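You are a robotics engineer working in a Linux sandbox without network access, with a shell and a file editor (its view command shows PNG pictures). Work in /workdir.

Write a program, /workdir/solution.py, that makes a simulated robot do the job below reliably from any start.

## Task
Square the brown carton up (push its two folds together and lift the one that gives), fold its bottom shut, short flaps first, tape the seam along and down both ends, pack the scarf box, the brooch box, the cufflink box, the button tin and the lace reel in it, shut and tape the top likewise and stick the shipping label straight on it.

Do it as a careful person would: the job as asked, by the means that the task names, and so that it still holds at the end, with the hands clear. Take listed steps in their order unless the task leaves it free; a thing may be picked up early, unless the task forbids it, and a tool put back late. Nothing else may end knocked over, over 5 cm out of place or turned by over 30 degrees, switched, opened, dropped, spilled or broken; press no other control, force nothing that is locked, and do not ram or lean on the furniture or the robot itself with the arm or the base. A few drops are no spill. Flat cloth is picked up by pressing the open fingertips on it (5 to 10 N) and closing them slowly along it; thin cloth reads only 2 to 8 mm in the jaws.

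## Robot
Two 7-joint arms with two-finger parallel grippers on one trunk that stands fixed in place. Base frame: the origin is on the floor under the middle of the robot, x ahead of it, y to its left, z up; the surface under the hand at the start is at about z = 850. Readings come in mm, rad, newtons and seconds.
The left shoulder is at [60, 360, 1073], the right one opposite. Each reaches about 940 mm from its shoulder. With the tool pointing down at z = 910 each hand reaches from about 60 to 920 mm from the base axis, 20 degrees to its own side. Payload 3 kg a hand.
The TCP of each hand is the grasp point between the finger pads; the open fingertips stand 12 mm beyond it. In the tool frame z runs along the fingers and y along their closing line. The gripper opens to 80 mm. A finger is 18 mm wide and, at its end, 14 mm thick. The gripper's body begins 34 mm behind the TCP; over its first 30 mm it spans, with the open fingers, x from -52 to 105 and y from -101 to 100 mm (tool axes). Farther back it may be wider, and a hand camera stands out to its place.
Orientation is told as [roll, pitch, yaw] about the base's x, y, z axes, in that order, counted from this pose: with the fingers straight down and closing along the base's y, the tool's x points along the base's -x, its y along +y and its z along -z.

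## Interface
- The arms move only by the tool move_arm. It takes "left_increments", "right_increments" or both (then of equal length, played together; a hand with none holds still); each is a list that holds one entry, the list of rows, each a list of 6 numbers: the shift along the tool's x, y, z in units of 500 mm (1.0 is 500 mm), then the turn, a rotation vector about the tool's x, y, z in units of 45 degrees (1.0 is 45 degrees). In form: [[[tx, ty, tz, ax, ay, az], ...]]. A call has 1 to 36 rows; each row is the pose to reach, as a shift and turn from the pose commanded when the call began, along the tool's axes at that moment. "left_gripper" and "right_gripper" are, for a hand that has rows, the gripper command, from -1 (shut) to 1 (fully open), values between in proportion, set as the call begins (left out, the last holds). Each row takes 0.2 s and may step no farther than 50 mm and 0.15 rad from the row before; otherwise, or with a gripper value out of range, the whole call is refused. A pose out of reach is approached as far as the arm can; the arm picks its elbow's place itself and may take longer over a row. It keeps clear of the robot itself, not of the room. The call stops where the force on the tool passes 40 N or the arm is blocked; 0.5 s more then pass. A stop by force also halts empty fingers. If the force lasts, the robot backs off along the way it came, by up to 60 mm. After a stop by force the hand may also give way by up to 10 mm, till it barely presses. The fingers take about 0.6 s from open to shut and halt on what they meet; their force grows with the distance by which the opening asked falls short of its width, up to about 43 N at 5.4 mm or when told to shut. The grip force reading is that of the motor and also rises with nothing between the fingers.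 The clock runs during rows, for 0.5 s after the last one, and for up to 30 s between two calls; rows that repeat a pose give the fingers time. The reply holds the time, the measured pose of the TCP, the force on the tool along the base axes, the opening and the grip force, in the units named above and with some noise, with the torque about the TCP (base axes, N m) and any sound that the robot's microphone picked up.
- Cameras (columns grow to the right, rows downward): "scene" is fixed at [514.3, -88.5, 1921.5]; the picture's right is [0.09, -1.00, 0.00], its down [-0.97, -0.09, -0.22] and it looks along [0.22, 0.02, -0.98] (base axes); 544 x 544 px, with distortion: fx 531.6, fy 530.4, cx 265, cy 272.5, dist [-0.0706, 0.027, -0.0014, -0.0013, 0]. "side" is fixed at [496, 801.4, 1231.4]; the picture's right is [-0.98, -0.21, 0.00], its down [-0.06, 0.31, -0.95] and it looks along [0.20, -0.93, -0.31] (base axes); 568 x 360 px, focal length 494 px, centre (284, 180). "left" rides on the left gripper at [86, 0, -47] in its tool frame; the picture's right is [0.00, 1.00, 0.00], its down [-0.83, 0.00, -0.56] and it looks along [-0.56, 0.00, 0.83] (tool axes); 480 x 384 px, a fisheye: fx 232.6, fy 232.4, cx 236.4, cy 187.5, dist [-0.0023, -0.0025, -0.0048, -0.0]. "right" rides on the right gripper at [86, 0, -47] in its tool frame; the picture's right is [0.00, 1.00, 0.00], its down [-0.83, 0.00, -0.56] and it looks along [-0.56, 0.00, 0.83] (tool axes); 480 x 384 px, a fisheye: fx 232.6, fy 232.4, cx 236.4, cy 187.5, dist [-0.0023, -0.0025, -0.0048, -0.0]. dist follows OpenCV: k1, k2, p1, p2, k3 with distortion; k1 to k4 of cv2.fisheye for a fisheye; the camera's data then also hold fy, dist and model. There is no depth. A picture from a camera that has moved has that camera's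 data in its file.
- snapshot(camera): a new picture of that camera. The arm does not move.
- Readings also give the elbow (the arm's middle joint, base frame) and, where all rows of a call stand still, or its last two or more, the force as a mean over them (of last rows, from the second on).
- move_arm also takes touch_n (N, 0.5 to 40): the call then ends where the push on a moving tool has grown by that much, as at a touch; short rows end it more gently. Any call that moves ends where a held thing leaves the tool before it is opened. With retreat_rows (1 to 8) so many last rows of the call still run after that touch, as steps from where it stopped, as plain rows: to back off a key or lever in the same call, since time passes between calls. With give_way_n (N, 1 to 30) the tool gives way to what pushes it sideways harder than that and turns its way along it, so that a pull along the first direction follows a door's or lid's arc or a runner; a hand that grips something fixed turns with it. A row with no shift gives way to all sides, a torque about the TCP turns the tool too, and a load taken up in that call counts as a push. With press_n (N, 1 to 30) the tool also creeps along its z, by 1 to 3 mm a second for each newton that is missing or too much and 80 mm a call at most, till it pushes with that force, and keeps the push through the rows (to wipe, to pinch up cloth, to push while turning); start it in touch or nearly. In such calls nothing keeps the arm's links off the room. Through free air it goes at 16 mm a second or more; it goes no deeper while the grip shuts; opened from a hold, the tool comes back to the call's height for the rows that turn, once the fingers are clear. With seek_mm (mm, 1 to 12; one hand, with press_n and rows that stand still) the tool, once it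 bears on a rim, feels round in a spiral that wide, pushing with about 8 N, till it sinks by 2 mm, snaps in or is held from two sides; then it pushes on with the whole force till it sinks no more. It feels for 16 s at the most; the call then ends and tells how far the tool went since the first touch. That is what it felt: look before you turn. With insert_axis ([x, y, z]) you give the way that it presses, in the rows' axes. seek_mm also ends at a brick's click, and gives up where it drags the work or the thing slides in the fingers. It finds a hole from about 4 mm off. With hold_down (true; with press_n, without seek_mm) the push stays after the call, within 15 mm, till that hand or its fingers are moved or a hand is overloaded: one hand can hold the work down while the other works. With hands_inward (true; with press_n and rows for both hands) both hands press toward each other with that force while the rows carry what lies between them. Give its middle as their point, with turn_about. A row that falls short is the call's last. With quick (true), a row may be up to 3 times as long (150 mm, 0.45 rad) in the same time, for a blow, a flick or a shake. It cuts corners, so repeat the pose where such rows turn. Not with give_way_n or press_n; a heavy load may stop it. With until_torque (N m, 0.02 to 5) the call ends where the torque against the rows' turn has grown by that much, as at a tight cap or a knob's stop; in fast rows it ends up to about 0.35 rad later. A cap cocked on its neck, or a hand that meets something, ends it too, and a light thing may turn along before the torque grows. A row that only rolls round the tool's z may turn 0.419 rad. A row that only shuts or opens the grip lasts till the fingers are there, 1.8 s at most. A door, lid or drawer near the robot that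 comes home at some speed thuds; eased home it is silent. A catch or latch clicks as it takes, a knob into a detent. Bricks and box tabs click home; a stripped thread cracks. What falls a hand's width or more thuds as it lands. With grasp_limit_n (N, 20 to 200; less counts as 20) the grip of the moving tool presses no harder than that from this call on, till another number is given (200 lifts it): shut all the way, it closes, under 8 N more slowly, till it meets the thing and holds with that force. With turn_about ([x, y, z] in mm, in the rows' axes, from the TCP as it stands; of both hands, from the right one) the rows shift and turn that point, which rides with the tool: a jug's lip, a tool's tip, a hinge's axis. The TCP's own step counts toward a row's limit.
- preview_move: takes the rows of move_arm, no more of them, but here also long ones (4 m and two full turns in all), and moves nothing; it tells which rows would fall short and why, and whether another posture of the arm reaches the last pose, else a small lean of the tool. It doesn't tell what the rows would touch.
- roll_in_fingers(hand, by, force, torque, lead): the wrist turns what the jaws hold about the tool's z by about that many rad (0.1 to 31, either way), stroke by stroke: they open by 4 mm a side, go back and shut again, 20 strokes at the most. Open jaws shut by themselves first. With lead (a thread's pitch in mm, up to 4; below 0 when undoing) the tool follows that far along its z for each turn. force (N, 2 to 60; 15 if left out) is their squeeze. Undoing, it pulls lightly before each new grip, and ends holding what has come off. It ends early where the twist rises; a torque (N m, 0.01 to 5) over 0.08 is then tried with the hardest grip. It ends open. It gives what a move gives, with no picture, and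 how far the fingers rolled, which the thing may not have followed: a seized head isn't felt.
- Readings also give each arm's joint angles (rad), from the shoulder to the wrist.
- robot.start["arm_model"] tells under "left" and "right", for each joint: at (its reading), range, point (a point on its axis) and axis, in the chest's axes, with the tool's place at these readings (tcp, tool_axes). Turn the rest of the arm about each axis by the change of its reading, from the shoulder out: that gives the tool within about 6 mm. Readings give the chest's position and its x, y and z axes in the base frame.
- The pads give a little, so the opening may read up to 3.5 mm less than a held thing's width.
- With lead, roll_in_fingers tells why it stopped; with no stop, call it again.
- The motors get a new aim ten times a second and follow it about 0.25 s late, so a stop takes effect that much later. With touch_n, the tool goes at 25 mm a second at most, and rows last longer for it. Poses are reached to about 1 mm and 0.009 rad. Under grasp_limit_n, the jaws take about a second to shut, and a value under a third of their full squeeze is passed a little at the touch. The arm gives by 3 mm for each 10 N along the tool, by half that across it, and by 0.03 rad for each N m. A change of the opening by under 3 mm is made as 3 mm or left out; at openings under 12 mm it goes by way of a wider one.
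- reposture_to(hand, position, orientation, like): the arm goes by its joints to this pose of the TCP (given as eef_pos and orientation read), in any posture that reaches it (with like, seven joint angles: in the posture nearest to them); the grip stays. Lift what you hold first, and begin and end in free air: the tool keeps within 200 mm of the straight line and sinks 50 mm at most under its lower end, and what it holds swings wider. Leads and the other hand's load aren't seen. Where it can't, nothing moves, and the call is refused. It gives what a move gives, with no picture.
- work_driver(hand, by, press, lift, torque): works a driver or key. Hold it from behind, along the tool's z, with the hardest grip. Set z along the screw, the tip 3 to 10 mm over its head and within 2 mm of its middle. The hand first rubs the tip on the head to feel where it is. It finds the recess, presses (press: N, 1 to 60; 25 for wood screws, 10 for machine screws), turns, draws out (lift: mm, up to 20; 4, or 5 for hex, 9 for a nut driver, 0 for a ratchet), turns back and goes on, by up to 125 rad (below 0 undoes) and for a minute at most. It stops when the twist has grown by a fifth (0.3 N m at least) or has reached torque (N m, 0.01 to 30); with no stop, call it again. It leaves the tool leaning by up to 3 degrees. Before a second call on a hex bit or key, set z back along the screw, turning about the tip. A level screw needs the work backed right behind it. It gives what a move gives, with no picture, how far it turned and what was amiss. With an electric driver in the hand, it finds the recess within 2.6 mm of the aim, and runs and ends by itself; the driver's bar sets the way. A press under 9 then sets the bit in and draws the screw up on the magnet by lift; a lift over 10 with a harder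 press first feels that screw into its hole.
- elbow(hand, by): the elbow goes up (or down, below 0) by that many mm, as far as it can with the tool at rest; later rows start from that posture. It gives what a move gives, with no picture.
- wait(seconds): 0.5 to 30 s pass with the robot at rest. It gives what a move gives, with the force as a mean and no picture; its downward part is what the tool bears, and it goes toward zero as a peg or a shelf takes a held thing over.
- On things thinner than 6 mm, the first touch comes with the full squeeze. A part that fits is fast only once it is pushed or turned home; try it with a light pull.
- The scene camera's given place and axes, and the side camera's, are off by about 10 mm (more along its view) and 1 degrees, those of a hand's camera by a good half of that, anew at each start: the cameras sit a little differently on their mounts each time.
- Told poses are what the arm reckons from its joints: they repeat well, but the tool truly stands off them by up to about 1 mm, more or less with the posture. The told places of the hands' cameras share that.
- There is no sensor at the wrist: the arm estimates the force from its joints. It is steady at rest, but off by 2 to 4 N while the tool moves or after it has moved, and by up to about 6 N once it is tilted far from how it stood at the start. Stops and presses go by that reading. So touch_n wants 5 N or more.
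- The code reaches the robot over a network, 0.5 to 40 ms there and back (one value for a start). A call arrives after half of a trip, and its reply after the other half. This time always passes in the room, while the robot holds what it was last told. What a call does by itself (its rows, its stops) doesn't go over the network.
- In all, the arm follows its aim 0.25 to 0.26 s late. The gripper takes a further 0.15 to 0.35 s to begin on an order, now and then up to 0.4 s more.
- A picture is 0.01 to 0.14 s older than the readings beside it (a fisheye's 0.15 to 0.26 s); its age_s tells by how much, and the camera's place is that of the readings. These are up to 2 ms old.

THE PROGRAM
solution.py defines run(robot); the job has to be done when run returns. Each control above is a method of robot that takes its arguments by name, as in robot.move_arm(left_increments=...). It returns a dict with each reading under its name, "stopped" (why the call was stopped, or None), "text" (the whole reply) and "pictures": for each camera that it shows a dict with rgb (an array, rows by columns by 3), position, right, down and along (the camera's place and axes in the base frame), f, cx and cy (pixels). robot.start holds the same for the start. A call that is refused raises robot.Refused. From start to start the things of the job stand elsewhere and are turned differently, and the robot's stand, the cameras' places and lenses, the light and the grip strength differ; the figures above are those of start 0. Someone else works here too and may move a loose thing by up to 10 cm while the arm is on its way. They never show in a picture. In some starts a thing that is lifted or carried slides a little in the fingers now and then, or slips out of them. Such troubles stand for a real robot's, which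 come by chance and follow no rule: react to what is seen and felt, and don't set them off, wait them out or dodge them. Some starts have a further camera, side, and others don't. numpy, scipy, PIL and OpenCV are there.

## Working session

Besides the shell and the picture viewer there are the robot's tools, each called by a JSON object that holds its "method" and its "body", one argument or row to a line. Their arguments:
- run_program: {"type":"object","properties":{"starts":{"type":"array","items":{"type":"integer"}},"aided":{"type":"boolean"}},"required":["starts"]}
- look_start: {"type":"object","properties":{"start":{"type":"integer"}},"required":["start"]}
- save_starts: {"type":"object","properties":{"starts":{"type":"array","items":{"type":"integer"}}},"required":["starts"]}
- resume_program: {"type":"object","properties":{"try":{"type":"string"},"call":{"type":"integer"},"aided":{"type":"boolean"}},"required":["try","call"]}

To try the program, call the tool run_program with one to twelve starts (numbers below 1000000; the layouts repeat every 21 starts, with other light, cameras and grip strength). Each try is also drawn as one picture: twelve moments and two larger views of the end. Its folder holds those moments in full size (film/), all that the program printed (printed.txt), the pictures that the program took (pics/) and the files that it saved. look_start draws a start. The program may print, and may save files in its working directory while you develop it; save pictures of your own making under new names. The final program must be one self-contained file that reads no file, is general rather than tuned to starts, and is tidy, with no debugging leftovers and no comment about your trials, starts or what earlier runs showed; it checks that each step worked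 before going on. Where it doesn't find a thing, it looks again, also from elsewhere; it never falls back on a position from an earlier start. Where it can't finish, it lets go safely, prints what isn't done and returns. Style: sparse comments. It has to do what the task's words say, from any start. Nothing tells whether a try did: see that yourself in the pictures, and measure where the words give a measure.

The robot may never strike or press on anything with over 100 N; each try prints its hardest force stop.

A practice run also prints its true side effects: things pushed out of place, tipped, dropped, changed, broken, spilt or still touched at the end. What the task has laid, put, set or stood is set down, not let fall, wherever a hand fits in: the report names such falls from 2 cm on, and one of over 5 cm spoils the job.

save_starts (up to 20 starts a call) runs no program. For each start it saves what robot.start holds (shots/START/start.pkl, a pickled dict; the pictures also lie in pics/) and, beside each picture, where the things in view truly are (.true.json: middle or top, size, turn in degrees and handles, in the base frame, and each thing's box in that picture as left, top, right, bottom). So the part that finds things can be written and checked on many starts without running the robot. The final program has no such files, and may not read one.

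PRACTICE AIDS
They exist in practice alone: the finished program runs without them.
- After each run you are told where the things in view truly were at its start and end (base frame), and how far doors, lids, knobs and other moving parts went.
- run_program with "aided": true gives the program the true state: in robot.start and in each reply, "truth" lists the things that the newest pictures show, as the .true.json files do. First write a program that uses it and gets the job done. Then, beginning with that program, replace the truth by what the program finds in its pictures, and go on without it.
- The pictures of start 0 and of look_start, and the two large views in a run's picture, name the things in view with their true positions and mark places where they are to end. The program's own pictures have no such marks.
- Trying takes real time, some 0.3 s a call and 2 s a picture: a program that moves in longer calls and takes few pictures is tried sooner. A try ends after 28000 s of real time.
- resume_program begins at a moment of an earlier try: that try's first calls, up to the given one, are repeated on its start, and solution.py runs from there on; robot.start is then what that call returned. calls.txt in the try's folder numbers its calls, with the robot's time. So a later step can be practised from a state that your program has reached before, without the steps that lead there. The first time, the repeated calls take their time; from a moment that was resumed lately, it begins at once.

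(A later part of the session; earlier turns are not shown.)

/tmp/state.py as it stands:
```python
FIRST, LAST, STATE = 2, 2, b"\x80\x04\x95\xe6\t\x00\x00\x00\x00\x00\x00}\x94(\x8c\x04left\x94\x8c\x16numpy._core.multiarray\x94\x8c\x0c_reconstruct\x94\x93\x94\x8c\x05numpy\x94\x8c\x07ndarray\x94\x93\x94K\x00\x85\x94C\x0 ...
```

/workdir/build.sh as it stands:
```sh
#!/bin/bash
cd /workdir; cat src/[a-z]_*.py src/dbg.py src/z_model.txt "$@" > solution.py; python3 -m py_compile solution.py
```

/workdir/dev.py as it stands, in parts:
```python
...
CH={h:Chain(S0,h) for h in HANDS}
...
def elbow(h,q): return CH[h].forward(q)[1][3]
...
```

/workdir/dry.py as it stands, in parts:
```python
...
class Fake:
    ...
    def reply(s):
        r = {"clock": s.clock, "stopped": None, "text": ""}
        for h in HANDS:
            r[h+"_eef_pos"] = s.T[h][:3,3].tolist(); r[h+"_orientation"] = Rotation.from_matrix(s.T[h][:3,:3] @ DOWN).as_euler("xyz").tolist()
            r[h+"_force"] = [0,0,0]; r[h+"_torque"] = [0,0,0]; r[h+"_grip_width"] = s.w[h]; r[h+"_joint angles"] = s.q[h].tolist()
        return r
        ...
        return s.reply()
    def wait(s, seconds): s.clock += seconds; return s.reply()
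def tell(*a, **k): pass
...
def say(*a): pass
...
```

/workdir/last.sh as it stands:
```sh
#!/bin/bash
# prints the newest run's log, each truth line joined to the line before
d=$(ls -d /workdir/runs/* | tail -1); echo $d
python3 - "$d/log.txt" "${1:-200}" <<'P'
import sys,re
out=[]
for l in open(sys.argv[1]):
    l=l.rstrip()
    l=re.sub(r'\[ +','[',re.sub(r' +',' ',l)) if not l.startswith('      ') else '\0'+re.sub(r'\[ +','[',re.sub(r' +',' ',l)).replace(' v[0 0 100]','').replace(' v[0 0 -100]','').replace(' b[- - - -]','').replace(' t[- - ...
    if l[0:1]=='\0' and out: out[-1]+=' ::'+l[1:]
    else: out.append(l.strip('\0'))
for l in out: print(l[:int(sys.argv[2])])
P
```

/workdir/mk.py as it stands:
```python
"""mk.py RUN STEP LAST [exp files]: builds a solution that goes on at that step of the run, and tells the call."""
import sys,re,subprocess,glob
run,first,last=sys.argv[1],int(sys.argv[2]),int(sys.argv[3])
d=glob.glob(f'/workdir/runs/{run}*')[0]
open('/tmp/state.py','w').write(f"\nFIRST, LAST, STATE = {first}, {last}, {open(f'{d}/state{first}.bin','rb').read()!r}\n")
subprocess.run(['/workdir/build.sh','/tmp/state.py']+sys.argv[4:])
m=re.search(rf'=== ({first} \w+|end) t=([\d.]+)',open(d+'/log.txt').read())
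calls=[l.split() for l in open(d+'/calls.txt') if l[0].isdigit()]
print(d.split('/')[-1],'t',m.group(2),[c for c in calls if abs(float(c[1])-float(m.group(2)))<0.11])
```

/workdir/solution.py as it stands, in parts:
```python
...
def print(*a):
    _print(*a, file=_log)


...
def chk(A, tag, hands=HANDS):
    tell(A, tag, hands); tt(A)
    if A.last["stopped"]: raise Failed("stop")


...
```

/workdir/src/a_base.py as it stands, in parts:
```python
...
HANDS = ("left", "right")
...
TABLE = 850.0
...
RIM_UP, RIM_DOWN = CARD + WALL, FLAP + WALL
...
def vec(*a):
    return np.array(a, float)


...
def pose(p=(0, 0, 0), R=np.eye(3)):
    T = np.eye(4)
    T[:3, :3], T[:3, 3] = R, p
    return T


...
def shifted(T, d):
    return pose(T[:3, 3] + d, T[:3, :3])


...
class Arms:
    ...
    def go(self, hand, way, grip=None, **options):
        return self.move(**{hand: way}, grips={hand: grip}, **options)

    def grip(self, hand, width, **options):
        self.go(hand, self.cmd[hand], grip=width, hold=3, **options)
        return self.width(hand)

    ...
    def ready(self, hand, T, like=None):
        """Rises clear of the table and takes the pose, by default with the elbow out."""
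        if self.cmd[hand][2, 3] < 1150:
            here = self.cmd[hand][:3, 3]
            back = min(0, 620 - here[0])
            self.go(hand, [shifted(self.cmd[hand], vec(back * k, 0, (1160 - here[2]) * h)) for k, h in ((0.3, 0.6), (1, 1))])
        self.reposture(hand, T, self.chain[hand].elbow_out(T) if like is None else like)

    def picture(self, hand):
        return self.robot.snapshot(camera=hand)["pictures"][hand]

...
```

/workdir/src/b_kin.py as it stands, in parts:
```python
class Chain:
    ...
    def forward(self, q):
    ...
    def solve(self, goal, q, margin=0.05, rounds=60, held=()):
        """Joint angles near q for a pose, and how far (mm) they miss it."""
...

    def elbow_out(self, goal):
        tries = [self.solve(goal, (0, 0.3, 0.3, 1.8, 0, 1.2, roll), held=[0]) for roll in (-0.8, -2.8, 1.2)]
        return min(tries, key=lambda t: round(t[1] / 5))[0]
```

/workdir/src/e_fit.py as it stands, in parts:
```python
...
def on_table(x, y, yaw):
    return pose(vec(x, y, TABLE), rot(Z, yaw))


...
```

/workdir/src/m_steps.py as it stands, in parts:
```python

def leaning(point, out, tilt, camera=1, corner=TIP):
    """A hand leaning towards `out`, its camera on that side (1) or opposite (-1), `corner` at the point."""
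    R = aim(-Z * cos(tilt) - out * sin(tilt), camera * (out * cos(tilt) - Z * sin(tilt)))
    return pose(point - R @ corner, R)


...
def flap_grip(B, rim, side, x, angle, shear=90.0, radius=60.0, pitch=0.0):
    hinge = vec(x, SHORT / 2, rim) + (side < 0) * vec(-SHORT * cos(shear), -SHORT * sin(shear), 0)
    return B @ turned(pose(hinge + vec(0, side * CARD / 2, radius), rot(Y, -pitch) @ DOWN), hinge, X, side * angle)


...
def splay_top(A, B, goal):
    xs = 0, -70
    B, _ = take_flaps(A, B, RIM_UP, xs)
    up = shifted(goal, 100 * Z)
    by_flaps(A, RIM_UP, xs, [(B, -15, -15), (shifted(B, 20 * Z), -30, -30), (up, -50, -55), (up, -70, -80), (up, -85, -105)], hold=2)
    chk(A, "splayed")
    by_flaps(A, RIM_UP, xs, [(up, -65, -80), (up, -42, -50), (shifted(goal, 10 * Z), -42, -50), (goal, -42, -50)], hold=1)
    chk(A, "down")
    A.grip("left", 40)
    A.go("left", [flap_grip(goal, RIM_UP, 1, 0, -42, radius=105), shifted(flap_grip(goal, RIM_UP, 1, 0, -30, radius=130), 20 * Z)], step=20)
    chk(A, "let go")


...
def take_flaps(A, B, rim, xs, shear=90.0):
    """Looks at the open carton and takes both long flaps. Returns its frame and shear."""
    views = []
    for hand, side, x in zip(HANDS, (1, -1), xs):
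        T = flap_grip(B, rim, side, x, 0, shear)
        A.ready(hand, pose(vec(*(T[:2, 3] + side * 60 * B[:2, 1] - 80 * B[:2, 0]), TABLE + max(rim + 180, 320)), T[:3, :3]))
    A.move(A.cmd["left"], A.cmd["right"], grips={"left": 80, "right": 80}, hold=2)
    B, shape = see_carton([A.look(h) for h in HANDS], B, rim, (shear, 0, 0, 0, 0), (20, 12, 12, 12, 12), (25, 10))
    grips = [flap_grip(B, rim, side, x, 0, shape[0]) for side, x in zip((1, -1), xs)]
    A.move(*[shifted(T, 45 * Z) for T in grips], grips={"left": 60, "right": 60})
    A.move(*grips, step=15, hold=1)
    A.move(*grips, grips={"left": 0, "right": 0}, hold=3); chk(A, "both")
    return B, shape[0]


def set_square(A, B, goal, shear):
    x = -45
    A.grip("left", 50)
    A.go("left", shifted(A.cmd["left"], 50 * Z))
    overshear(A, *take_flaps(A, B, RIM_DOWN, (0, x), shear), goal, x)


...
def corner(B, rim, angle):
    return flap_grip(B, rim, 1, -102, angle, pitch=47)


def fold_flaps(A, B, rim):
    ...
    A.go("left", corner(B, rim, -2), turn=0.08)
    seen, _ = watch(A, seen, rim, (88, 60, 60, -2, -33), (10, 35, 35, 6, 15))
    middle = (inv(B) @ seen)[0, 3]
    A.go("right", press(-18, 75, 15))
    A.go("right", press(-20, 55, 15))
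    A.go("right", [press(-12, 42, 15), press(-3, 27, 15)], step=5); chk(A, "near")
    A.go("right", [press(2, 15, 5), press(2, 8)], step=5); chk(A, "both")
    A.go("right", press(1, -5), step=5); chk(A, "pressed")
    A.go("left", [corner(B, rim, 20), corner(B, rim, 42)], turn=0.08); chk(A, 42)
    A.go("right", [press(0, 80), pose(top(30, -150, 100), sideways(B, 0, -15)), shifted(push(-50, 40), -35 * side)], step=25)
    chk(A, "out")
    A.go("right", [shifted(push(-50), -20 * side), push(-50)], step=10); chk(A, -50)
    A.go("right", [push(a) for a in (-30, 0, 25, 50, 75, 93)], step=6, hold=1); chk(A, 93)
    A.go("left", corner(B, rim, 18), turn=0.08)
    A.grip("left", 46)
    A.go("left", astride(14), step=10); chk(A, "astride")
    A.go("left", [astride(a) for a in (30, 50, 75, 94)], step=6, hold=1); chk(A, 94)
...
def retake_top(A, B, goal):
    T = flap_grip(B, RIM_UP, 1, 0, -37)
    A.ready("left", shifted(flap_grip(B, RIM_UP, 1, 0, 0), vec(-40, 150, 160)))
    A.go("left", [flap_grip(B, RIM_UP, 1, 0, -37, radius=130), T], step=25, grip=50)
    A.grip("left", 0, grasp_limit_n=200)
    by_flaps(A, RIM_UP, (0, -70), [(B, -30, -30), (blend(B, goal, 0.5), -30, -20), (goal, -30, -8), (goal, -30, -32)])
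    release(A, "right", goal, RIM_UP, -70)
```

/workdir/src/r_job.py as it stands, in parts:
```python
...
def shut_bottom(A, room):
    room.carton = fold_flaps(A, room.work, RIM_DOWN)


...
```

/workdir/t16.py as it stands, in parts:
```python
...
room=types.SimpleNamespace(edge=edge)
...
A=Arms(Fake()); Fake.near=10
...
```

```bash
cd /workdir && python3 - <<'E'
s=open('/workdir/src/b_kin.py').read()
s=s.replace('''    def elbow_out(self, goal):
        tries = [self.solve(goal, (0, 0.3, 0.3, 1.8, 0, 1.2, roll), held=[0]) for roll in (-0.8, -2.8, 1.2)]''','''    def elbow_out(self, goal, shoulder=0.0):
        tries = [self.solve(goal, (shoulder, 0.3, 0.3, 1.8, 0, 1.2, roll), held=[0]) for roll in (-0.8, -2.8, 1.2)]''')
open('/workdir/src/b_kin.py','w').write(s)
s=open('/workdir/src/m_steps.py').read()
s=s.replace('''    views = []
    for hand, side, x in zip(HANDS, (1, -1), xs):
        T = flap_grip(B, rim, side, x, 0, shear)
        A.ready(hand, pose(vec(*(T[:2, 3] + side * 60 * B[:2, 1] - 80 * B[:2, 0]), TABLE + max(rim + 180, 320)), T[:3, :3]))
''','''    for hand, side, x in zip(HANDS, (1, -1), xs):
        T = flap_grip(B, rim, side, x, 0, shear)
        high = pose(vec(*(T[:2, 3] + side * 60 * B[:2, 1] - 80 * B[:2, 0]), TABLE + max(rim + 180, 320)), T[:3, :3])
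        A.ready(hand, high, A.chain[hand].elbow_out(high, WIDE if hand == "left" else 0))
''')
s=s.replace('''    A.ready("left", shifted(flap_grip(B, RIM_UP, 1, 0, 0), vec(-40, 150, 160)))''','''    high = shifted(flap_grip(B, RIM_UP, 1, 0, 0), vec(-40, 150, 160))
    A.ready("left", high, A.chain["left"].elbow_out(high, WIDE))''')
s=s.replace('''def leaning(''','''# With its shoulder turned so far the left elbow stands wide, and the wrist stays bent while it works on the flaps.
WIDE = -0.5


def leaning(''',1)
s=s.replace('''    A.grip("left", 40)
    A.go("left", [flap_grip(B, rim, 1, -96, -28, pitch=22), corner(B, rim, -28)], step=15)
''','''    A.grip("left", 40)
    A.go("left", [flap_grip(B, rim, 1, -96, -28, pitch=22), corner(B, rim, -28)], step=15); say(A)
''')
open('/workdir/src/m_steps.py','w').write(s)
E
sed -i 's/^note=lambda.*/note=lambda *a:None\ndef say(A): print(A.joints("left").round(1),A.joints("right").round(1))/' t16.py
for a in "1 551 -543" "2 585 -426" "0 500 -544"; do python3 t16.py $a 2>&1 | cut -c1-180 | grep -v "left miss 0.*pack\|cam/bar take_fl\|==\|hands 9 black"; done
```

```text
[700.   -83.15 -90.  ] [676.   -53.15 -11.  ]
[-0.8  0.1  1.3  2.4 -0.3 -0.3  0.7] [-0.2  0.1  0.5  1.9 -0.3  0.9 -0.9]
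[-0.3  0.3  0.8  2.5  0.1 -0.4  0.3] [-0.5  0.2  0.8  2.  -0.5  0.8 -0.7]
  !! left miss 28 q4 1.60 j5 0.02 [ 583.    2. 1001.] [ 1.7  1.  -1.1  1.6  2.8 -0.6 -2.4] fold_flaps:237:A.go("left", [corner(B, rim, 20), corner(B, rim, 42)], turn=
  !! left miss 21 q4 1.60 j5 0.02 [ 587.   23. 1013.] [ 1.5  0.7 -0.9  1.7  2.8 -0.5 -2.4] fold_flaps:242:A.go("left", corner(B, rim, 18), turn=0.08)
  !! left miss 0 q4 1.67 j5 0.02 [ 587.   23. 1013.] [ 1.5  0.7 -0.9  1.7  2.8 -0.5 -2.4] fold_flaps:243:A.grip("left", 46)
  !! left miss 3 q4 1.54 j5 0.02 [ 600.    5. 1021.] [ 1.   0.5 -0.3  1.5  2.8 -0.6 -2.4] fold_flaps:244:A.go("left", astride(14), step=10); chk(A, "astride")
  !! left miss 4 q4 1.45 j5 0.02 [592. -37. 970.] [ 1.1  0.6 -0.4  1.5  2.8 -0.5 -2.3] fold_flaps:245:A.go("left", [astride(a) for a in (30, 50, 75, 94)], step=6,
  ~~ arms -41 left j6/hand row 10/10 watch:161:return see_carton([A.look("right", [shifted(here, max(0, T[2
  ~~ arms -39 left j6/hand row 2/2 take_gun:23:A.ready("right", viewing(apply(G, -20 * X), 380, heading(G),
  !! left miss 0 q4 1.46 j5 0.02 [592. -37. 966.] [ 1.1  0.7 -0.4  1.5  2.8 -0.5 -2.3] tape_seam:65:A.go("left", shifted(A.cmd["left"], -3.5 * Z), step=4)
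  ~~ arms -22 left j6/hand row 16/16 tape_seam:73:A.go("right", rolling(B, 25, top + 8.5, 65), step=7); rl(A, 
  !! left miss 156 q4 1.50 j5 0.02 [678.  12. 993.] [-0.4  1.1  1.4  1.6  2.2 -0.6 -3.6] tape_seam:76:A.go("left", [shifted(here, 20 * Z - 20 * ahead), shifted(he
  ~~ arms 4 left j6/hand row 2/23 tape_seam:76:A.go("left", [shifted(here, 20 * Z - 20 * ahead), shifted(he
  !! left miss 145 q4 1.62 j6 0.02 [678.  12. 966.] [-0.4  1.1  1.3  1.6  2.1 -0.6 -3.6] tape_seam:78:A.go("left", aside(-7), step=5); rl(A, B, top, "aside")
  !! left miss 155 q4 1.63 j6 0.02 [ 678.   12. 1033.] [-0.4  1.   1.4  1.6  2.2 -0.6 -3.6] tape_seam:87:A.go("left", aside(60), step=15)
  !! left miss 167 q4 1.65 j6 0.02 [ 620.   12. 1160.] [-0.6  0.8  1.6  1.7  2.4 -0.6 -3.6] tape:56:A.ready("left", viewing(near, 420, heading(room.carton) - 20
[720. -15. -90.] [700. -40. -11.]
  !! right miss 12 q4 0.49 j2 0.63 [ 795.  -17. 1077.] [0.1 1.1 0.6 0.5 0.  1.5 0.2] overshear:141:A.move(*zip(*[(flap_grip(B, RIM_DOWN, 1, 0, f), flap_grip(B,
  !! right miss 12 q4 0.49 j2 0.63 [ 795.  -17. 1077.] [0.1 1.1 0.6 0.5 0.  1.5 0.2] overshear:141:A.move(*zip(*[(flap_grip(B, RIM_DOWN, 1, 0, f), flap_grip(B,
  !! right miss 8 q4 0.49 j2 0.63 [ 684. -155. 1077.] [-0.4  0.4  0.7  1.6  0.3  1.2 -0.1] overshear:143:A.go("right", [flap_grip(B, RIM_DOWN, -1, x, -30, a) for a i
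[-0.7  0.2  1.1  2.4 -0.4 -0.2  0.8] [-1.9 -0.3  2.1  1.8  0.1  0.9 -1.1]
[-0.2  0.3  0.7  2.4 -0.1 -0.4  0.5] [-0.3  0.3  0.8  1.8 -0.6  0.8 -0.7]
[655.   -91.84 -90.  ] [645.   -61.84 -11.  ]
[-1.5  0.1  2.   2.5 -0.2 -0.3  0.7] [-0.2  0.   0.5  2.  -0.2  0.9 -0.9]
  !! left miss 3 q4 1.90 j3 0.02 [ 560.   35. 1086.] [-2.  -0.2  2.8  1.9  2.3 -0.5 -1.8] fold_flaps:229:A.go("left", corner(B, rim, -2), turn=0.08)
  !! left miss 46 q4 1.70 j5 0.02 [ 552.   -7. 1072.] [-1.3 -0.9  1.9  1.7  2.8 -0.6 -2.5] fold_flaps:237:A.go("left", [corner(B, rim, 20), corner(B, rim, 42)], turn=
  !! left miss 40 q4 1.70 j5 0.02 [ 556.   15. 1084.] [-1.4 -0.6  2.1  1.7  2.8 -0.6 -2.4] fold_flaps:242:A.go("left", corner(B, rim, 18), turn=0.08)
  !! left miss 10 q4 1.70 j5 0.02 [ 556.   15. 1084.] [-1.4 -0.6  2.1  1.7  2.8 -0.6 -2.4] fold_flaps:243:A.grip("left", 46)
  !! left miss 27 q4 1.64 j5 0.02 [ 569.   -4. 1093.] [-1.9 -0.4  2.6  1.6  2.8 -0.6 -2.4] fold_flaps:244:A.go("left", astride(14), step=10); chk(A, "astride")
  !! left miss 28 q4 1.56 j5 0.02 [ 561.  -46. 1041.] [-1.9 -0.5  2.7  1.6  2.8 -0.6 -2.3] fold_flaps:245:A.go("left", [astride(a) for a in (30, 50, 75, 94)], step=6,
  ~~ arms -23 left j6/hand row 10/10 watch:161:return see_carton([A.look("right", [shifted(here, max(0, T[2
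  !! left miss 17 q4 1.56 j5 0.02 [ 561.  -46. 1038.] [-1.9 -0.5  2.7  1.6  2.8 -0.6 -2.3] tape_seam:65:A.go("left", shifted(A.cmd["left"], -3.5 * Z), step=4)
  ~~ arms -12 left j6/hand row 16/16 tape_seam:73:A.go("right", rolling(B, 25, top + 8.5, 65), step=7); rl(A, 
  !! left miss 275 q4 1.60 j3 0.02 [ 647.    3. 1065.] [-2.1 -0.4  2.8  1.6  2.8 -0.6 -3.6] tape_seam:76:A.go("left", [shifted(here, 20 * Z - 20 * ahead), shifted(he
  !! left miss 267 q4 1.62 j3 0.02 [ 647.    3. 1038.] [-2.1 -0.4  2.8  1.6  2.8 -0.6 -3.6] tape_seam:78:A.go("left", aside(-7), step=5); rl(A, B, top, "aside")
  ~~ arms 2 left j6/hand row 6/6 tape_seam:78:A.go("left", aside(-7), step=5); rl(A, B, top, "aside")
  ~~ arms -52 left j6/hand row 19/28 tape_seam:79:A.go("right", [rolling(B, -40, top + 8, 58), rolling(B, 8 - 
  ~~ arms -37 left j6/hand row 3/18 tape_seam:80:A.go("right", [rolling(B, -END - 8, top + 8, low + 6), rolli
  ~~ arms -37 left j7/hand row 4/4 tape_seam:81:A.go("right", rolling(B, -END - 6, top - 8, low), step=3, ho
  ~~ arms -37 left j7/hand row 5/8 tape_seam:83:A.go("right", [rolling(B, wall, top - 8, low), rolling(B, wa
  ~~ arms -37 left j7/hand row 1/7 tape_seam:84:A.go("right", rolling(B, wall, top - 54, low), step=4, hold=
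  ~~ arms -36 left j7/hand row 1/13 tape_seam:85:A.go("right", [rolling(B, wall - 20, top - 56, low), shifted
  !! left miss 268 q4 1.63 j3 0.02 [ 647.    3. 1105.] [-2.1 -0.3  2.8  1.7  2.8 -0.6 -3.6] tape_seam:87:A.go("left", aside(60), step=15)
  !! left miss 268 q4 1.69 j3 0.02 [ 620.    3. 1160.] [-2.1 -0.1  2.8  1.7  2.8 -0.6 -3.6] tape:56:A.ready("left", viewing(near, 420, heading(room.carton) - 20
  !! left miss 0 q4 1.19 j7 0.06 [ 620.  -48. 1160.] [-0.   0.6  1.   1.2 -0.4  1.5  2. ] retake_top:253:A.ready("left", high, A.chain["left"].elbow_out(high, WIDE))
[-0.5  0.3  1.1  2.5  0.4 -0.5  0. ] [-0.6  0.1  1.   2.1 -0.4  0.7 -0.8]
  !! left miss 0 q4 2.15 j6 0.02 [ 560.   35. 1015.] [ 0.4  0.3  0.5  2.1  1.6 -0.6 -1.1] fold_flaps:229:A.go("left", corner(B, rim, -2), turn=0.08)
  !! left miss 31 q4 1.67 j5 0.02 [ 552.   -7. 1001.] [ 1.8  1.  -1.1  1.7  2.8 -0.6 -2.4] fold_flaps:237:A.go("left", [corner(B, rim, 20), corner(B, rim, 42)], turn=
  !! left miss 23 q4 1.67 j5 0.02 [ 556.   15. 1013.] [ 1.7  0.7 -1.   1.7  2.8 -0.5 -2.3] fold_flaps:242:A.go("left", corner(B, rim, 18), turn=0.08)
  !! left miss 0 q4 1.74 j5 0.02 [ 556.   15. 1013.] [ 1.7  0.7 -1.   1.7  2.8 -0.5 -2.3] fold_flaps:243:A.grip("left", 46)
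  !! left miss 0 q4 1.61 j5 0.02 [ 569.   -4. 1021.] [ 1.1  0.5 -0.4  1.6  2.8 -0.6 -2.3] fold_flaps:244:A.go("left", astride(14), step=10); chk(A, "astride")
  !! left miss 1 q4 1.54 j5 0.02 [561. -46. 970.] [ 1.2  0.6 -0.5  1.5  2.8 -0.5 -2.2] fold_flaps:245:A.go("left", [astride(a) for a in (30, 50, 75, 94)], step=6,
  ~~ arms -41 left j6/hand row 10/10 watch:161:return see_carton([A.look("right", [shifted(here, max(0, T[2
  ~~ arms -40 left j6/hand row 2/2 take_gun:23:A.ready("right", viewing(apply(G, -20 * X), 380, heading(G),
  !! left miss 0 q4 1.55 j5 0.02 [561. -46. 966.] [ 1.2  0.6 -0.5  1.5  2.8 -0.5 -2.2] tape_seam:65:A.go("left", shifted(A.cmd["left"], -3.5 * Z), step=4)
  ~~ arms -21 left j6/hand row 16/16 tape_seam:73:A.go("right", rolling(B, 25, top + 8.5, 65), step=7); rl(A, 
  !! left miss 142 q4 1.58 j5 0.02 [647.   3. 993.] [-0.4  1.   1.4  1.7  2.2 -0.6 -3.6] tape_seam:76:A.go("left", [shifted(here, 20 * Z - 20 * ahead), shifted(he
  ~~ arms 5 left j6/hand row 2/23 tape_seam:76:A.go("left", [shifted(here, 20 * Z - 20 * ahead), shifted(he
  !! left miss 131 q4 1.67 j6 0.02 [647.   3. 966.] [-0.4  1.1  1.3  1.7  2.2 -0.6 -3.6] tape_seam:78:A.go("left", aside(-7), step=5); rl(A, B, top, "aside")
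  !! left miss 141 q4 1.68 j6 0.02 [ 647.    3. 1033.] [-0.4  1.   1.4  1.7  2.2 -0.6 -3.6] tape_seam:87:A.go("left", aside(60), step=15)
  !! left miss 166 q4 1.69 j6 0.02 [ 620.    3. 1160.] [-0.6  0.8  1.6  1.7  2.4 -0.6 -3.6] tape:56:A.ready("left", viewing(near, 420, heading(room.carton) - 20
```

```bash
cd /workdir && python3 - <<'E'
s=open('/workdir/dry.py').read()
s=s.replace('''r[h+"_joint angles"] = s.q[h].tolist()''','''r[h+"_joint angles"] = s.q[h].tolist(); r[h+"_elbow"] = elbow(h, s.q[h]).tolist()''')
s=s.replace('''    def wait(s, seconds)''','''    def elbow(s, hand, by):
        goal = elbow(hand, s.q[hand])[2] + by
        for _ in range(200):
            q = s.q[hand]; T, P, Ax = CH[hand].forward(q)
            n = np.linalg.svd(np.vstack([np.cross(Ax, T[:3, 3] - P).T, 300 * Ax.T]))[2][-1] * 0.03
            n = min((n, -n), key=lambda n: abs(elbow(hand, q + n)[2] - goal))
            s.q[hand] = CH[hand].solve(s.T[hand], q + n, margin=0.02)[0]
            if abs(elbow(hand, s.q[hand])[2] - goal) < 6: break
        return s.reply()
    def wait(s, seconds)''')
open('/workdir/dry.py','w').write(s)
s=open('/workdir/src/a_base.py').read()
s=s.replace('''    def picture(''','''    def set_elbow(self, hand, z):
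        self.last = self.robot.elbow(hand=hand, by=float(z - self.last[hand + "_elbow"][2]))

    def picture(''')
open('/workdir/src/a_base.py','w').write(s)
s=open('/workdir/src/m_steps.py').read()
s=s.replace('''    A.grip("left", 40)
    A.go("left", [flap_grip(B, rim, 1, -96''','''    A.grip("left", 40)
    A.set_elbow("left", TABLE + rim + 130); say(A)
    A.go("left", [flap_grip(B, rim, 1, -96''').replace("WIDE = -0.5","WIDE = -0.4").replace('chk(A, 42)','chk(A, 42); say(A)')
open('/workdir/src/m_steps.py','w').write(s)
E
for a in "1 551 -543" "2 585 -426" "0 500 -544"; do python3 t16.py $a 2>&1 | cut -c1-150 | grep -v "left miss 0.*pack\|cam/bar take_fl\|==\|hands 9 black" | head -20; done
```

```text
[700.   -83.15 -90.  ] [676.   -53.15 -11.  ]
[-0.6  1.3  1.7  1.4 -1.   1.4  0.7] [-0.2  0.1  0.5  1.9 -0.3  0.9 -0.9]
[-1.1  1.2  1.7  2.3 -2.   0.7  1.7] [-0.2  0.1  0.5  1.9 -0.3  0.9 -0.9]
[-0.4  0.6  1.4  2.1 -1.7  1.4  1.1] [-0.1  0.5  0.6  1.6 -0.3  1.2 -0.8]
[-0.6  1.6  1.8  1.5 -1.2  1.4  0.7] [-0.5  0.2  0.8  2.  -0.5  0.8 -0.7]
[-1.   1.6  1.6  2.3 -2.2  0.9  1.6] [-0.5  0.2  0.8  2.  -0.5  0.8 -0.7]
[-0.4  1.   1.5  2.1 -2.   1.7  1.2] [-0.3  0.6  0.8  1.7 -0.6  1.1 -0.6]
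  !! left miss 0 q4 1.57 j2 0.04 [678.  12. 993.] [-0.6  1.7  1.8  1.6 -1.2  1.3 -0.8] tape_seam:76:A.go("left", [shifted(here, 20 * Z - 20 * ahead), 
  !! left miss 0 q4 1.57 j2 0.02 [678.  12. 966.] [-0.6  1.7  1.7  1.6 -1.2  1.3 -0.8] tape_seam:78:A.go("left", aside(-7), step=5); rl(A, B, top, "as
  !! left miss 0 q4 1.54 j2 0.03 [ 678.   12. 1033.] [-0.6  1.6  1.8  1.5 -1.2  1.3 -0.8] tape_seam:87:A.go("left", aside(60), step=15)
[720. -15. -90.] [700. -40. -11.]
  !! right miss 12 q4 0.49 j2 0.63 [ 795.  -17. 1077.] [0.1 1.1 0.6 0.5 0.  1.5 0.2] overshear:141:A.move(*zip(*[(flap_grip(B, RIM_DOWN, 1, 0, f), fla
  !! right miss 12 q4 0.49 j2 0.63 [ 795.  -17. 1077.] [0.1 1.1 0.6 0.5 0.  1.5 0.2] overshear:141:A.move(*zip(*[(flap_grip(B, RIM_DOWN, 1, 0, f), fla
  !! right miss 8 q4 0.49 j2 0.63 [ 684. -155. 1077.] [-0.4  0.4  0.7  1.6  0.3  1.2 -0.1] overshear:143:A.go("right", [flap_grip(B, RIM_DOWN, -1, x, 
[-0.5  1.3  1.7  1.3 -1.   1.4  0.6] [-1.9 -0.3  2.1  1.8  0.1  0.9 -1.1]
[-1.1  1.2  1.6  2.2 -1.9  0.7  1.6] [-1.9 -0.3  2.1  1.8  0.1  0.9 -1.1]
[-0.5  0.6  1.4  2.  -1.8  1.4  1.1] [-2.1 -0.6  2.4  1.5  0.3  1.3 -1.2]
[-0.5  1.6  1.8  1.4 -1.2  1.5  0.7] [-0.3  0.3  0.8  1.8 -0.6  0.8 -0.7]
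[-1.   1.6  1.6  2.3 -2.2  0.9  1.5] [-0.3  0.3  0.8  1.8 -0.6  0.8 -0.7]
[-0.4  1.   1.5  2.1 -2.1  1.7  1.1] [-0.2  0.7  0.8  1.6 -0.6  1.2 -0.7]
  !! left miss 0 q4 1.48 j2 0.04 [702.  25. 993.] [-0.5  1.7  1.8  1.5 -1.2  1.3 -0.9] tape_seam:76:A.go("left", [shifted(here, 20 * Z - 20 * ahead), 
  !! left miss 0 q4 1.48 j2 0.02 [702.  25. 966.] [-0.6  1.7  1.7  1.5 -1.2  1.3 -0.9] tape_seam:78:A.go("left", aside(-7), step=5); rl(A, B, top, "as
  !! left miss 0 q4 1.45 j2 0.04 [ 702.   25. 1033.] [-0.5  1.6  1.8  1.4 -1.2  1.4 -0.9] tape_seam:87:A.go("left", aside(60), step=15)
[655.   -91.84 -90.  ] [645.   -61.84 -11.  ]
[-0.6  1.3  1.7  1.6 -1.   1.4  0.8] [-0.2  0.   0.5  2.  -0.2  0.9 -0.9]
[-1.1  1.1  1.7  2.4 -2.   0.7  1.7] [-0.2  0.   0.5  2.  -0.2  0.9 -0.9]
[-0.4  0.6  1.5  2.1 -1.7  1.4  1.2] [-0.1  0.3  0.6  1.8 -0.3  1.2 -0.8]
[-0.6  1.6  1.8  1.6 -1.2  1.4  0.8] [-0.6  0.1  1.   2.1 -0.4  0.7 -0.8]
[-1.   1.6  1.6  2.4 -2.3  1.   1.6] [-0.6  0.1  1.   2.1 -0.4  0.7 -0.8]
[-0.4  1.   1.5  2.2 -2.   1.7  1.2] [-0.4  0.6  1.   1.8 -0.6  1.1 -0.6]
  !! left miss 0 q4 1.69 j2 0.03 [647.   3. 993.] [-0.6  1.7  1.8  1.7 -1.2  1.3 -0.7] tape_seam:76:A.go("left", [shifted(here, 20 * Z - 20 * ahead), 
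  !! left miss 0 q4 1.69 j2 0.02 [647.   3. 966.] [-0.6  1.7  1.7  1.7 -1.2  1.2 -0.8] tape_seam:78:A.go("left", aside(-7), step=5); rl(A, B, top, "as
  !! left miss 0 q4 1.67 j2 0.03 [ 647.    3. 1033.] [-0.6  1.6  1.8  1.7 -1.2  1.3 -0.7] tape_seam:87:A.go("left", aside(60), step=15)
```

```bash
cd /workdir && sed -i 's/A.set_elbow("left", TABLE + rim + 130)/A.set_elbow("left", 1160)/; s/    x = -45/    x = -70/' src/m_steps.py && for a in "2 585 -426" "0 500 -544"; do python3 t16.py $a 2>&1 | cut -c1-150 | grep -v "left miss 0.*pack\|==\|hands 9 black" | head -20; done
cat > exp/e33.py <<'E'
def main(A):
    A.mount, room, _ = pickle.loads(STATE)
    set_square(A, on_table(*room.work[:2, 3], 15), room.work, 50)
    shut_bottom(A, room)
    pickle.dump((A.mount, room, A.cmd), open("state3.bin", "wb")); print(f"=== end t={A.last['clock']:.1f}")
E
python3 mk.py 064 2 2 exp/e33.py
```

```text
[720. -15. -90.] [700. -40. -11.]
[-0.5  1.3  1.6  1.3 -0.9  1.4  0.6] [-0.1  0.2  0.5  1.8 -0.4  0.9 -0.8]
[-1.1  1.1  1.6  2.2 -1.9  0.6  1.6] [-0.1  0.2  0.5  1.8 -0.4  0.9 -0.8]
[-0.4  0.6  1.4  2.  -1.7  1.4  1.1] [-0.   0.5  0.6  1.5 -0.4  1.3 -0.8]
[-0.6  1.3  1.5  1.4 -0.8  1.2  0.6] [-0.3  0.3  0.8  1.8 -0.6  0.8 -0.7]
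[-0.9  0.9  1.4  2.2 -2.1  0.4  1.9] [-0.3  0.3  0.8  1.8 -0.6  0.8 -0.7]
[-0.2  0.5  1.1  2.1 -1.8  1.3  1.3] [-0.2  0.7  0.8  1.6 -0.6  1.2 -0.7]
[655.   -91.84 -90.  ] [645.   -61.84 -11.  ]
[-0.6  1.3  1.7  1.6 -1.   1.3  0.8] [-0.1  0.   0.5  2.  -0.2  0.9 -0.9]
[-1.1  1.1  1.7  2.4 -2.   0.7  1.7] [-0.1  0.   0.5  2.  -0.2  0.9 -0.9]
[-0.4  0.5  1.5  2.1 -1.7  1.4  1.2] [-0.1  0.3  0.6  1.8 -0.3  1.2 -0.8]
[-0.6  1.3  1.5  1.7 -0.9  1.2  0.7] [-0.6  0.1  1.   2.1 -0.4  0.7 -0.8]
[-1.   0.9  1.5  2.3 -2.2  0.5  2. ] [-0.6  0.1  1.   2.1 -0.4  0.7 -0.8]
[-0.3  0.5  1.2  2.1 -1.7  1.4  1.3] [-0.4  0.6  1.   1.8 -0.6  1.1 -0.6]
064_start1 t 136.7 [['64', '136.7', 's', 'move_arm']]
```

{"method": "resume_program", "body": {
  "try": "064_start1",
  "call": 46,
  "aided": true
}}

```text
start 1: the program ran to its end; ended at 207 s after 68 calls; force stops 0; side effects: pc carton back bottom is still touched; pc carton right bottom is still touched; picture: runs/065_start1/film.png
truly, at the start (base frame, mm): brown carton middle [735.0, -85.0, 852.0], turned -106.0 degrees; scarf box middle [646.0, 304.0, 872.0], turned 36.0 degrees; brown carton inside top [692.0, -73.0, 928.0], turned -106.0 degrees; brooch box middle [657.0, 207.0, 871.0], turned 36.0 degrees; cufflink box middle [735.0, 264.0, 873.0], turned 36.0 degrees; button tin middle [706.0, 140.0, 873.0], turned 36.0 degrees; lace reel middle [784.0, 197.0, 873.0], turned 36.0 degrees; shipping label middle [871.0, -428.0, 925.0], turned -84.0 degrees; brown carton back bottom flap middle [608.0, -204.0, 861.0], turned to 0.0 degrees (shut 90.0, open 0.0); brown carton back wall middle [693.0, -229.0, 861.0], turned to 178.0 degrees (shut 90.0, open 0.0); brown carton right bottom flap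 middle [602.0, -239.0, 854.0], turned to -0.0 degrees (shut 90.0, open 0.0); brown carton right wall middle [684.0, -263.0, 854.0], turned to 2.0 degrees (shut 90.0, open 0.0); brown carton front bottom flap middle [650.0, -60.0, 852.0], turned to 0.0 degrees (shut 90.0, open 0.0); brown carton back top flap middle [779.0, -254.0, 861.0], turned to 0.0 degrees (shut 90.0, open 0.0); brown carton left bottom flap middle [664.0, -28.0, 858.0], turned to 0.0 degrees (shut 90.0, open 0.0); brown carton right top flap middle [765.0, -286.0, 854.0], turned to -0.0 degrees (shut 90.0, open 0.0)
truly, at the end (base frame, mm): brown carton middle [586.0, -89.0, 977.0], turned -12.0 degrees; scarf box middle [646.0, 304.0, 872.0], turned 36.0 degrees; brown carton inside top [602.0, -14.0, 1022.0], turned -12.0 degrees; brooch box middle [657.0, 207.0, 871.0], turned 36.0 degrees; cufflink box middle [735.0, 264.0, 873.0], turned 36.0 degrees; button tin middle [706.0, 140.0, 873.0], turned 36.0 degrees; lace reel middle [784.0, 197.0, 873.0], turned 36.0 degrees; shipping label middle [871.0, -428.0, 925.0], turned -84.0 degrees; brown carton right bottom flap middle [728.0, -38.0, 1050.0], turned to 45.9 degrees (shut 90.0, open 0.0); brown carton right wall middle [747.0, -57.0, 976.0], turned to 57.9 degrees (shut 90.0, open 0.0); brown carton back bottom flap middle [695.0, 41.0, 1061.0], turned to -28.6 degrees (shut 90.0, open 0.0); brown carton left bottom flap middle [544.0, -23.0, 1057.0], turned to 30.8 degrees (shut 90.0, open 0.0); brown carton back wall middle [691.0, 23.0, 976.0], turned to 122.1 degrees (shut 90.0, open 0.0); brown carton left wall middle [529.0, -9.0, 977.0], turned to 57.9 degrees (shut 90.0, open 0.0); brown carton right top flap middle [748.0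, -58.0, 891.0], turned to -1.9 degrees (shut 90.0, open 0.0); brown carton front bottom flap middle [582.0, -109.0, 1060.0], turned to -33.2 degrees (shut 90.0, open 0.0)
truly, parts that move: brown carton back bottom flap turns from 90 (shut) to 0 (open) degrees: 0 at the start, -67.6 to 0.3 on the way, -28.6 at the end; brown carton back wall turns from 90 (shut) to 0 (open) degrees: 178 at the start, 45 to 178 on the way, 122.1 at the end; brown carton right bottom flap turns from 90 (shut) to 0 (open) degrees: -0 at the start, -0 to 47.1 on the way, 45.9 at the end; brown carton right wall turns from 90 (shut) to 0 (open) degrees: 2 at the start, 2 to 135 on the way, 57.9 at the end; brown carton front bottom flap turns from 90 (shut) to 0 (open) degrees: 0 at the start, -68 to 0 on the way, -33.2 at the end; brown carton back top flap turns from 90 (shut) to 0 (open) degrees: 0 at the start, 0 to 4.8 on the way, 1.5 at the end; brown carton left bottom flap turns from 90 (shut) to 0 (open) degrees: 0 at the start, -0.6 to 57.3 on the way, 30.8 at the end; brown carton right top flap turns from 90 (shut) to 0 (open) degrees: -0 at the start, -1.9 to -0 on the way, -1.9 at the end
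```

```bash
cd /workdir && ./last.sh 190
```

```text
/workdir/runs/065_start1
SEEN p2 carton [678.7 -52.4 14.5] [54 2 -1 0 0] score 0.29 err [1.3 0. -0.3] [-0. 2. -1. -0. 0.]
[both] t=119.3 | l [659 22 1086] e0.4/0.01 F[3.2 -0.8 -0.8] w3.4 | r [538 -140 1087] e1.3/0.00 F[-0.5 0.8 0.6] w3.4 :: wall=54 b[L-1 R-0 F-0 B0] t[- - - B0] at [631.5 -49.8 976.3] yaw 14.4
[sheared] t=128.0 | l [654 59 1082] e9.7/0.03 F[2.5 15.2 11.7] w9.0 | r [751 -49 1084] e13.9/0.03 F[-1.8 -17. 12.5] w11.5 :: wall=135 b[L-1 R-0 F-11 B-18] t[- - - B5] at [734.2 17.9 976.3] y
[square] t=132.3 | l [651 50 1077] e1.3/0.01 F[4. -3. 0.6] w3.4 | r [636 -173 1077] e1.4/0.01 F[-2. 7.2 2.7] w3.4 :: wall=88 b[L-1 R-0 F-29 B-29] t[- - - B0] at [676.4 -52.5 976.3] yaw 15.8
SEEN p3 carton [676.6 -49.7 -9.9] [88 -2 -4 -28 -35] score 0.37 err [-0.5 2.7 0.6] [0. -1. -4. 0. -1.]
[75] t=155.8 | l [697 50 1079] e0.1/0.01 F[4.3 -0.9 -1.3] w3.4 | r [604 -58 1058] e4.0/0.01 F[0. 1.5 8.5] w0.0 :: wall=104 b[L48 R-0 F-33 B-28] t[L-1 - - B0] at [696.4 -54.3 976.7] yaw -9.5
[81] t=156.8 | r [606 -58 1056] e5.4/0.01 F[2.5 1.4 12. ] w0.0 :: wall=104 b[L54 R-0 F-33 B-28] t[L-1 - - B0] at [696.1 -54.4 977. ] yaw -9.6
[draw 4] t=157.5 | r [602 -58 1055] e5.1/0.01 F[1.3 0.4 10. ] w0.0 :: wall=104 b[L50 R-0 F-33 B-28] t[L-1 - - B0] at [696.2 -54.4 977. ] yaw -9.7
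[87] t=158.4 | r [603 -58 1052] e6.2/0.01 F[0.3 0.3 14. ] w0.0 :: wall=104 b[L56 R-0 F-33 B-28] t[L-1 - - B1] at [696. -54.5 977.1] yaw -9.8
[draw 8] t=159.2 | r [600 -58 1052] e6.0/0.01 F[1.2 -0.7 11.7] w0.0 :: wall=104 b[L53 R-0 F-33 B-28] t[L-1 - - B1] at [696.1 -54. 977. ] yaw -9.9
[draw 12] t=159.9 | r [596 -57 1050] e4.3/0.01 F[1.1 0.1 9.7] w0.0 :: wall=104 b[L50 R-0 F-33 B-28] t[L-1 - - B2] at [696. -53.5 977. ] yaw -10.2
[93] t=160.8 | r [596 -57 1048] e6.5/0.01 F[0.7 0.8 14.7] w0.0 :: wall=104 b[L54 R-0 F-33 B-28] t[L-1 - - B2] at [695.9 -53.6 977.3] yaw -10.3 v[1 0 -100]
[draw 16] t=161.6 | r [592 -57 1047] e5.3/0.01 F[0.5 1.7 9.4] w0.0 :: wall=104 b[L51 R-0 F-33 B-28] t[L-1 - - B2] at [696. -53.6 977. ] yaw -10.3
[99] t=162.5 | r [592 -56 1045] e7.9/0.01 F[2.7 0.1 15.8] w0.0 :: wall=105 b[L54 R-0 F-33 B-28] t[L-1 - - B2] at [695.7 -53.5 977.3] yaw -10.4 v[1 0 -100]
[draw 10] t=163.4 | r [596 -56 1044] e7.4/0.01 F[-6.3 0.6 13.8] w0.0 :: wall=106 b[L57 R-0 F-33 B-28] t[L-1 - - B2] at [698.1 -52.6 976.7] yaw -10.2
[draw 4] t=164.4 | r [602 -56 1044] e7.4/0.01 F[-7. 1.6 14.8] w0.0 :: wall=109 b[L57 R-0 F-33 B-28] t[L-1 - - B1] at [703.3 -52.7 976.5] yaw -9.6
[draw -2] t=165.3 | r [606 -57 1044] e8.2/0.01 F[-9.3 0.7 15.2] w0.0 :: wall=110 b[L57 R-0 F-33 B-28] t[L-1 - - B0] at [707.2 -51.5 976.5] yaw -8.7
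[draw -8] t=166.3 | r [612 -59 1044] e8.0/0.01 F[-10.9 0. 16.9] w0.0 :: wall=111 b[L57 R-0 F-33 B-28] t[L-1 - - B0] at [713. -49.6 976.5] yaw -6.8
[draw 0] t=167.2 | r [608 -59 1045] e7.4/0.01 F[0. 0.8 14.9] w0.0 :: wall=112 b[L55 R-0 F-33 B-29] t[L-1 - - B0] at [710.9 -52.8 978.2] yaw -8.5 v[2 0 -100]
[draw 8] t=168.1 | r [600 -59 1041] e4.3/0.01 F[3.1 0.3 8.6] w0.0 :: wall=112 b[L49 R-0 F-33 B-29] t[L-1 - - B2] at [710.4 -52.3 978.2] yaw -8.7 v[2 0 -100]
[105] t=169.1 | r [600 -58 1040] e7.1/0.02 F[1.8 -0.3 14.5] w0.0 :: wall=112 b[L51 R-0 F-33 B-29] t[L-1 - - B2] at [710.4 -52. 978.3] yaw -8.9 v[2 1 -100]
[draw 16] t=170.0 | r [592 -57 1037] e4.1/0.01 F[0.6 -1.4 7.2] w0.0 :: wall=112 b[L44 R-0 F-33 B-29] t[L-1 - - B3] at [709.3 -52. 978.3] yaw -9.4 v[2 0 -100]
[126] t=171.2 | l [696 51 1080] e1.8/0.00 F[2.5 -0.5 4.3] w3.4 | r [592 -57 1035] e6.4/0.01 F[0.1 -0.3 11.6] w0.0 :: wall=113 b[L44 R-0 F-33 B-29] t[L-1 - - B3] at [709.2 -51.6 978.4] yaw -9
[off] t=173.3 | l [696 50 1080] e1.6/0.00 F[2.9 -1. 3.8] w3.4 | r [582 -55 1078] e1.4/0.01 F[1.2 1. -1.1] w0.0 :: wall=94 b[L31 R-0 F-33 B-29] t[L-1 - - -] at [684.2 -54.3 978.3] yaw -9.8 v[
[-0.6 1.3 1.7 1.4 -1. 1.4 0.7] [-0.1 0.1 0.5 1.9 -0.3 0.9 -0.9]
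[-1.1 1.2 1.7 2.3 -2. 0.7 1.7] [-0.1 0.1 0.5 1.9 -0.3 0.9 -0.9]
[corner] t=182.8 | l [594 72 1080] e1.5/0.01 F[0.8 -0.7 2.8] w3.4 | r [676 -163 1136] e1.9/0.00 F[0.2 0.4 3.1] w0.0 :: wall=87 b[L31 R-0 F-33 B-27] t[L-1 - - -] at [675.1 -51.5 978.2] yaw -1
SEEN p4 carton [680. -48.6 -9.9] [86 30 -4 -28 -33] score 0.39 err [-0.1 3.8 0.4] [-0. -1. -4. -1. 0.]
[75] t=194.4 | l [592 71 1080] e2.2/0.02 F[-0.3 -0.8 4.2] w3.4 | r [738 -59 1062] e6.2/0.01 F[2.7 1.2 9.8] w0.0 :: wall=58 b[L31 R41 F-33 B-29] t[- R-0 - -] at [637.4 -35.5 976.3] yaw -12.2
[81] t=195.4 | r [737 -58 1058] e8.8/0.01 F[3.6 1.4 14.8] w0.0 :: wall=58 b[L31 R46 F-33 B-29] t[- R-0 - -] at [637.3 -36.3 976.3] yaw -12.3
[draw 4] t=196.1 | r [740 -60 1057] e7.3/0.01 F[0.6 -1. 12.2] w0.0 :: wall=58 b[L31 R46 F-33 B-29] t[- R-0 - -] at [637.4 -35.4 976.3] yaw -12.3
[draw 8] t=196.9 | r [744 -61 1055] e5.7/0.01 F[-1.5 0.3 10.1] w0.0 :: wall=58 b[L31 R42 F-33 B-29] t[- R-0 - -] at [638. -34.4 976.3] yaw -12.2
[draw 12] t=197.6 | r [747 -62 1054] e5.2/0.01 F[-1.1 -0.6 8.8] w0.0 :: wall=58 b[L31 R39 F-33 B-28] t[- R-0 - -] at [638.3 -34. 976.3] yaw -12.0
[87] t=198.5 | r [747 -61 1051] e8.5/0.01 F[-1.1 -0.6 14.5] w0.0 :: wall=58 b[L31 R44 F-33 B-28] t[- R-0 - -] at [638.4 -34. 976.3] yaw -12.0
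[draw 16] t=199.3 | r [749 -60 1050] e8.3/0.01 F[-4.7 -0.1 12.4] w0.0 :: wall=58 b[L31 R44 F-33 B-28] t[- R-0 - -] at [639.1 -33.9 976.4] yaw -11.8
[draw 10] t=200.2 | r [747 -61 1049] e7.1/0.01 F[6.8 -1.1 10.1] w0.0 :: wall=58 b[L31 R46 F-33 B-29] t[- R-0 - -] at [638.9 -35.1 976.3] yaw -11.9
[draw 4] t=201.2 | r [743 -63 1049] e8.3/0.02 F[12.8 -2.6 10.9] w0.0 :: wall=58 b[L31 R47 F-33 B-29] t[- R-0 - -] at [635.3 -35.7 976.3] yaw -12.7
[draw -2] t=202.1 | r [738 -64 1049] e10.1/0.02 F[16.9 -5.9 11.2] w0.0 :: wall=57 b[L31 R47 F-33 B-30] t[- R-0 - -] at [630.9 -35.5 976.4] yaw -13.7
[draw -8] t=203.0 | r [734 -65 1049] e12.4/0.02 F[17.8 -9.6 10.6] w0.0 :: wall=56 b[L31 R47 F-33 B-31] t[- R-0 - -] at [627.5 -34.7 976.5] yaw -14.9
[draw 0] t=204.0 | r [737 -63 1050] e8.8/0.01 F[4.7 -7.4 12.5] w0.0 :: wall=55 b[L31 R46 F-33 B-31] t[- R-0 - -] at [628.8 -32.9 977.3] yaw -14.1 v[-1 1 -100]
[draw 8] t=204.9 | r [742 -60 1050] e8.0/0.01 F[-2.9 -3.9 14.7] w0.0 :: wall=56 b[L31 R45 F-33 B-30] t[- R-2 - -] at [632.9 -31.6 977.7] yaw -12.8 v[-1 1 -100]
[draw 16] t=205.9 | r [750 -61 1049] e7.0/0.02 F[-5.4 -1.4 13. ] w0.0 :: wall=58 b[L31 R46 F-33 B-28] t[- R-2 - -] at [638.4 -33.1 976.8] yaw -11.9 v[-1 0 -100]
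FAILED ['main:1420', 'shut_bottom:1180', 'fold_flaps:864'] a short flap catches on the rim
[fail] t=205.9 | l [593 73 1080] e2.5/0.02 F[0.8 2.2 3.9] w3.4 | r [750 -61 1049] e7.0/0.02 F[-5.4 -1.4 13. ] w0.0
[-1.1 1.2 1.7 2.3 -2. 0.7 1.7] [0.1 0.7 0.5 1.1 -0.4 1.3 -0.8] :: see wall=58 b[L31 R46 F-33 B-29] t[- R-2 - -] at [638.4 -33.1 976.8] yaw -11.9 v[-1 0 -100]
```

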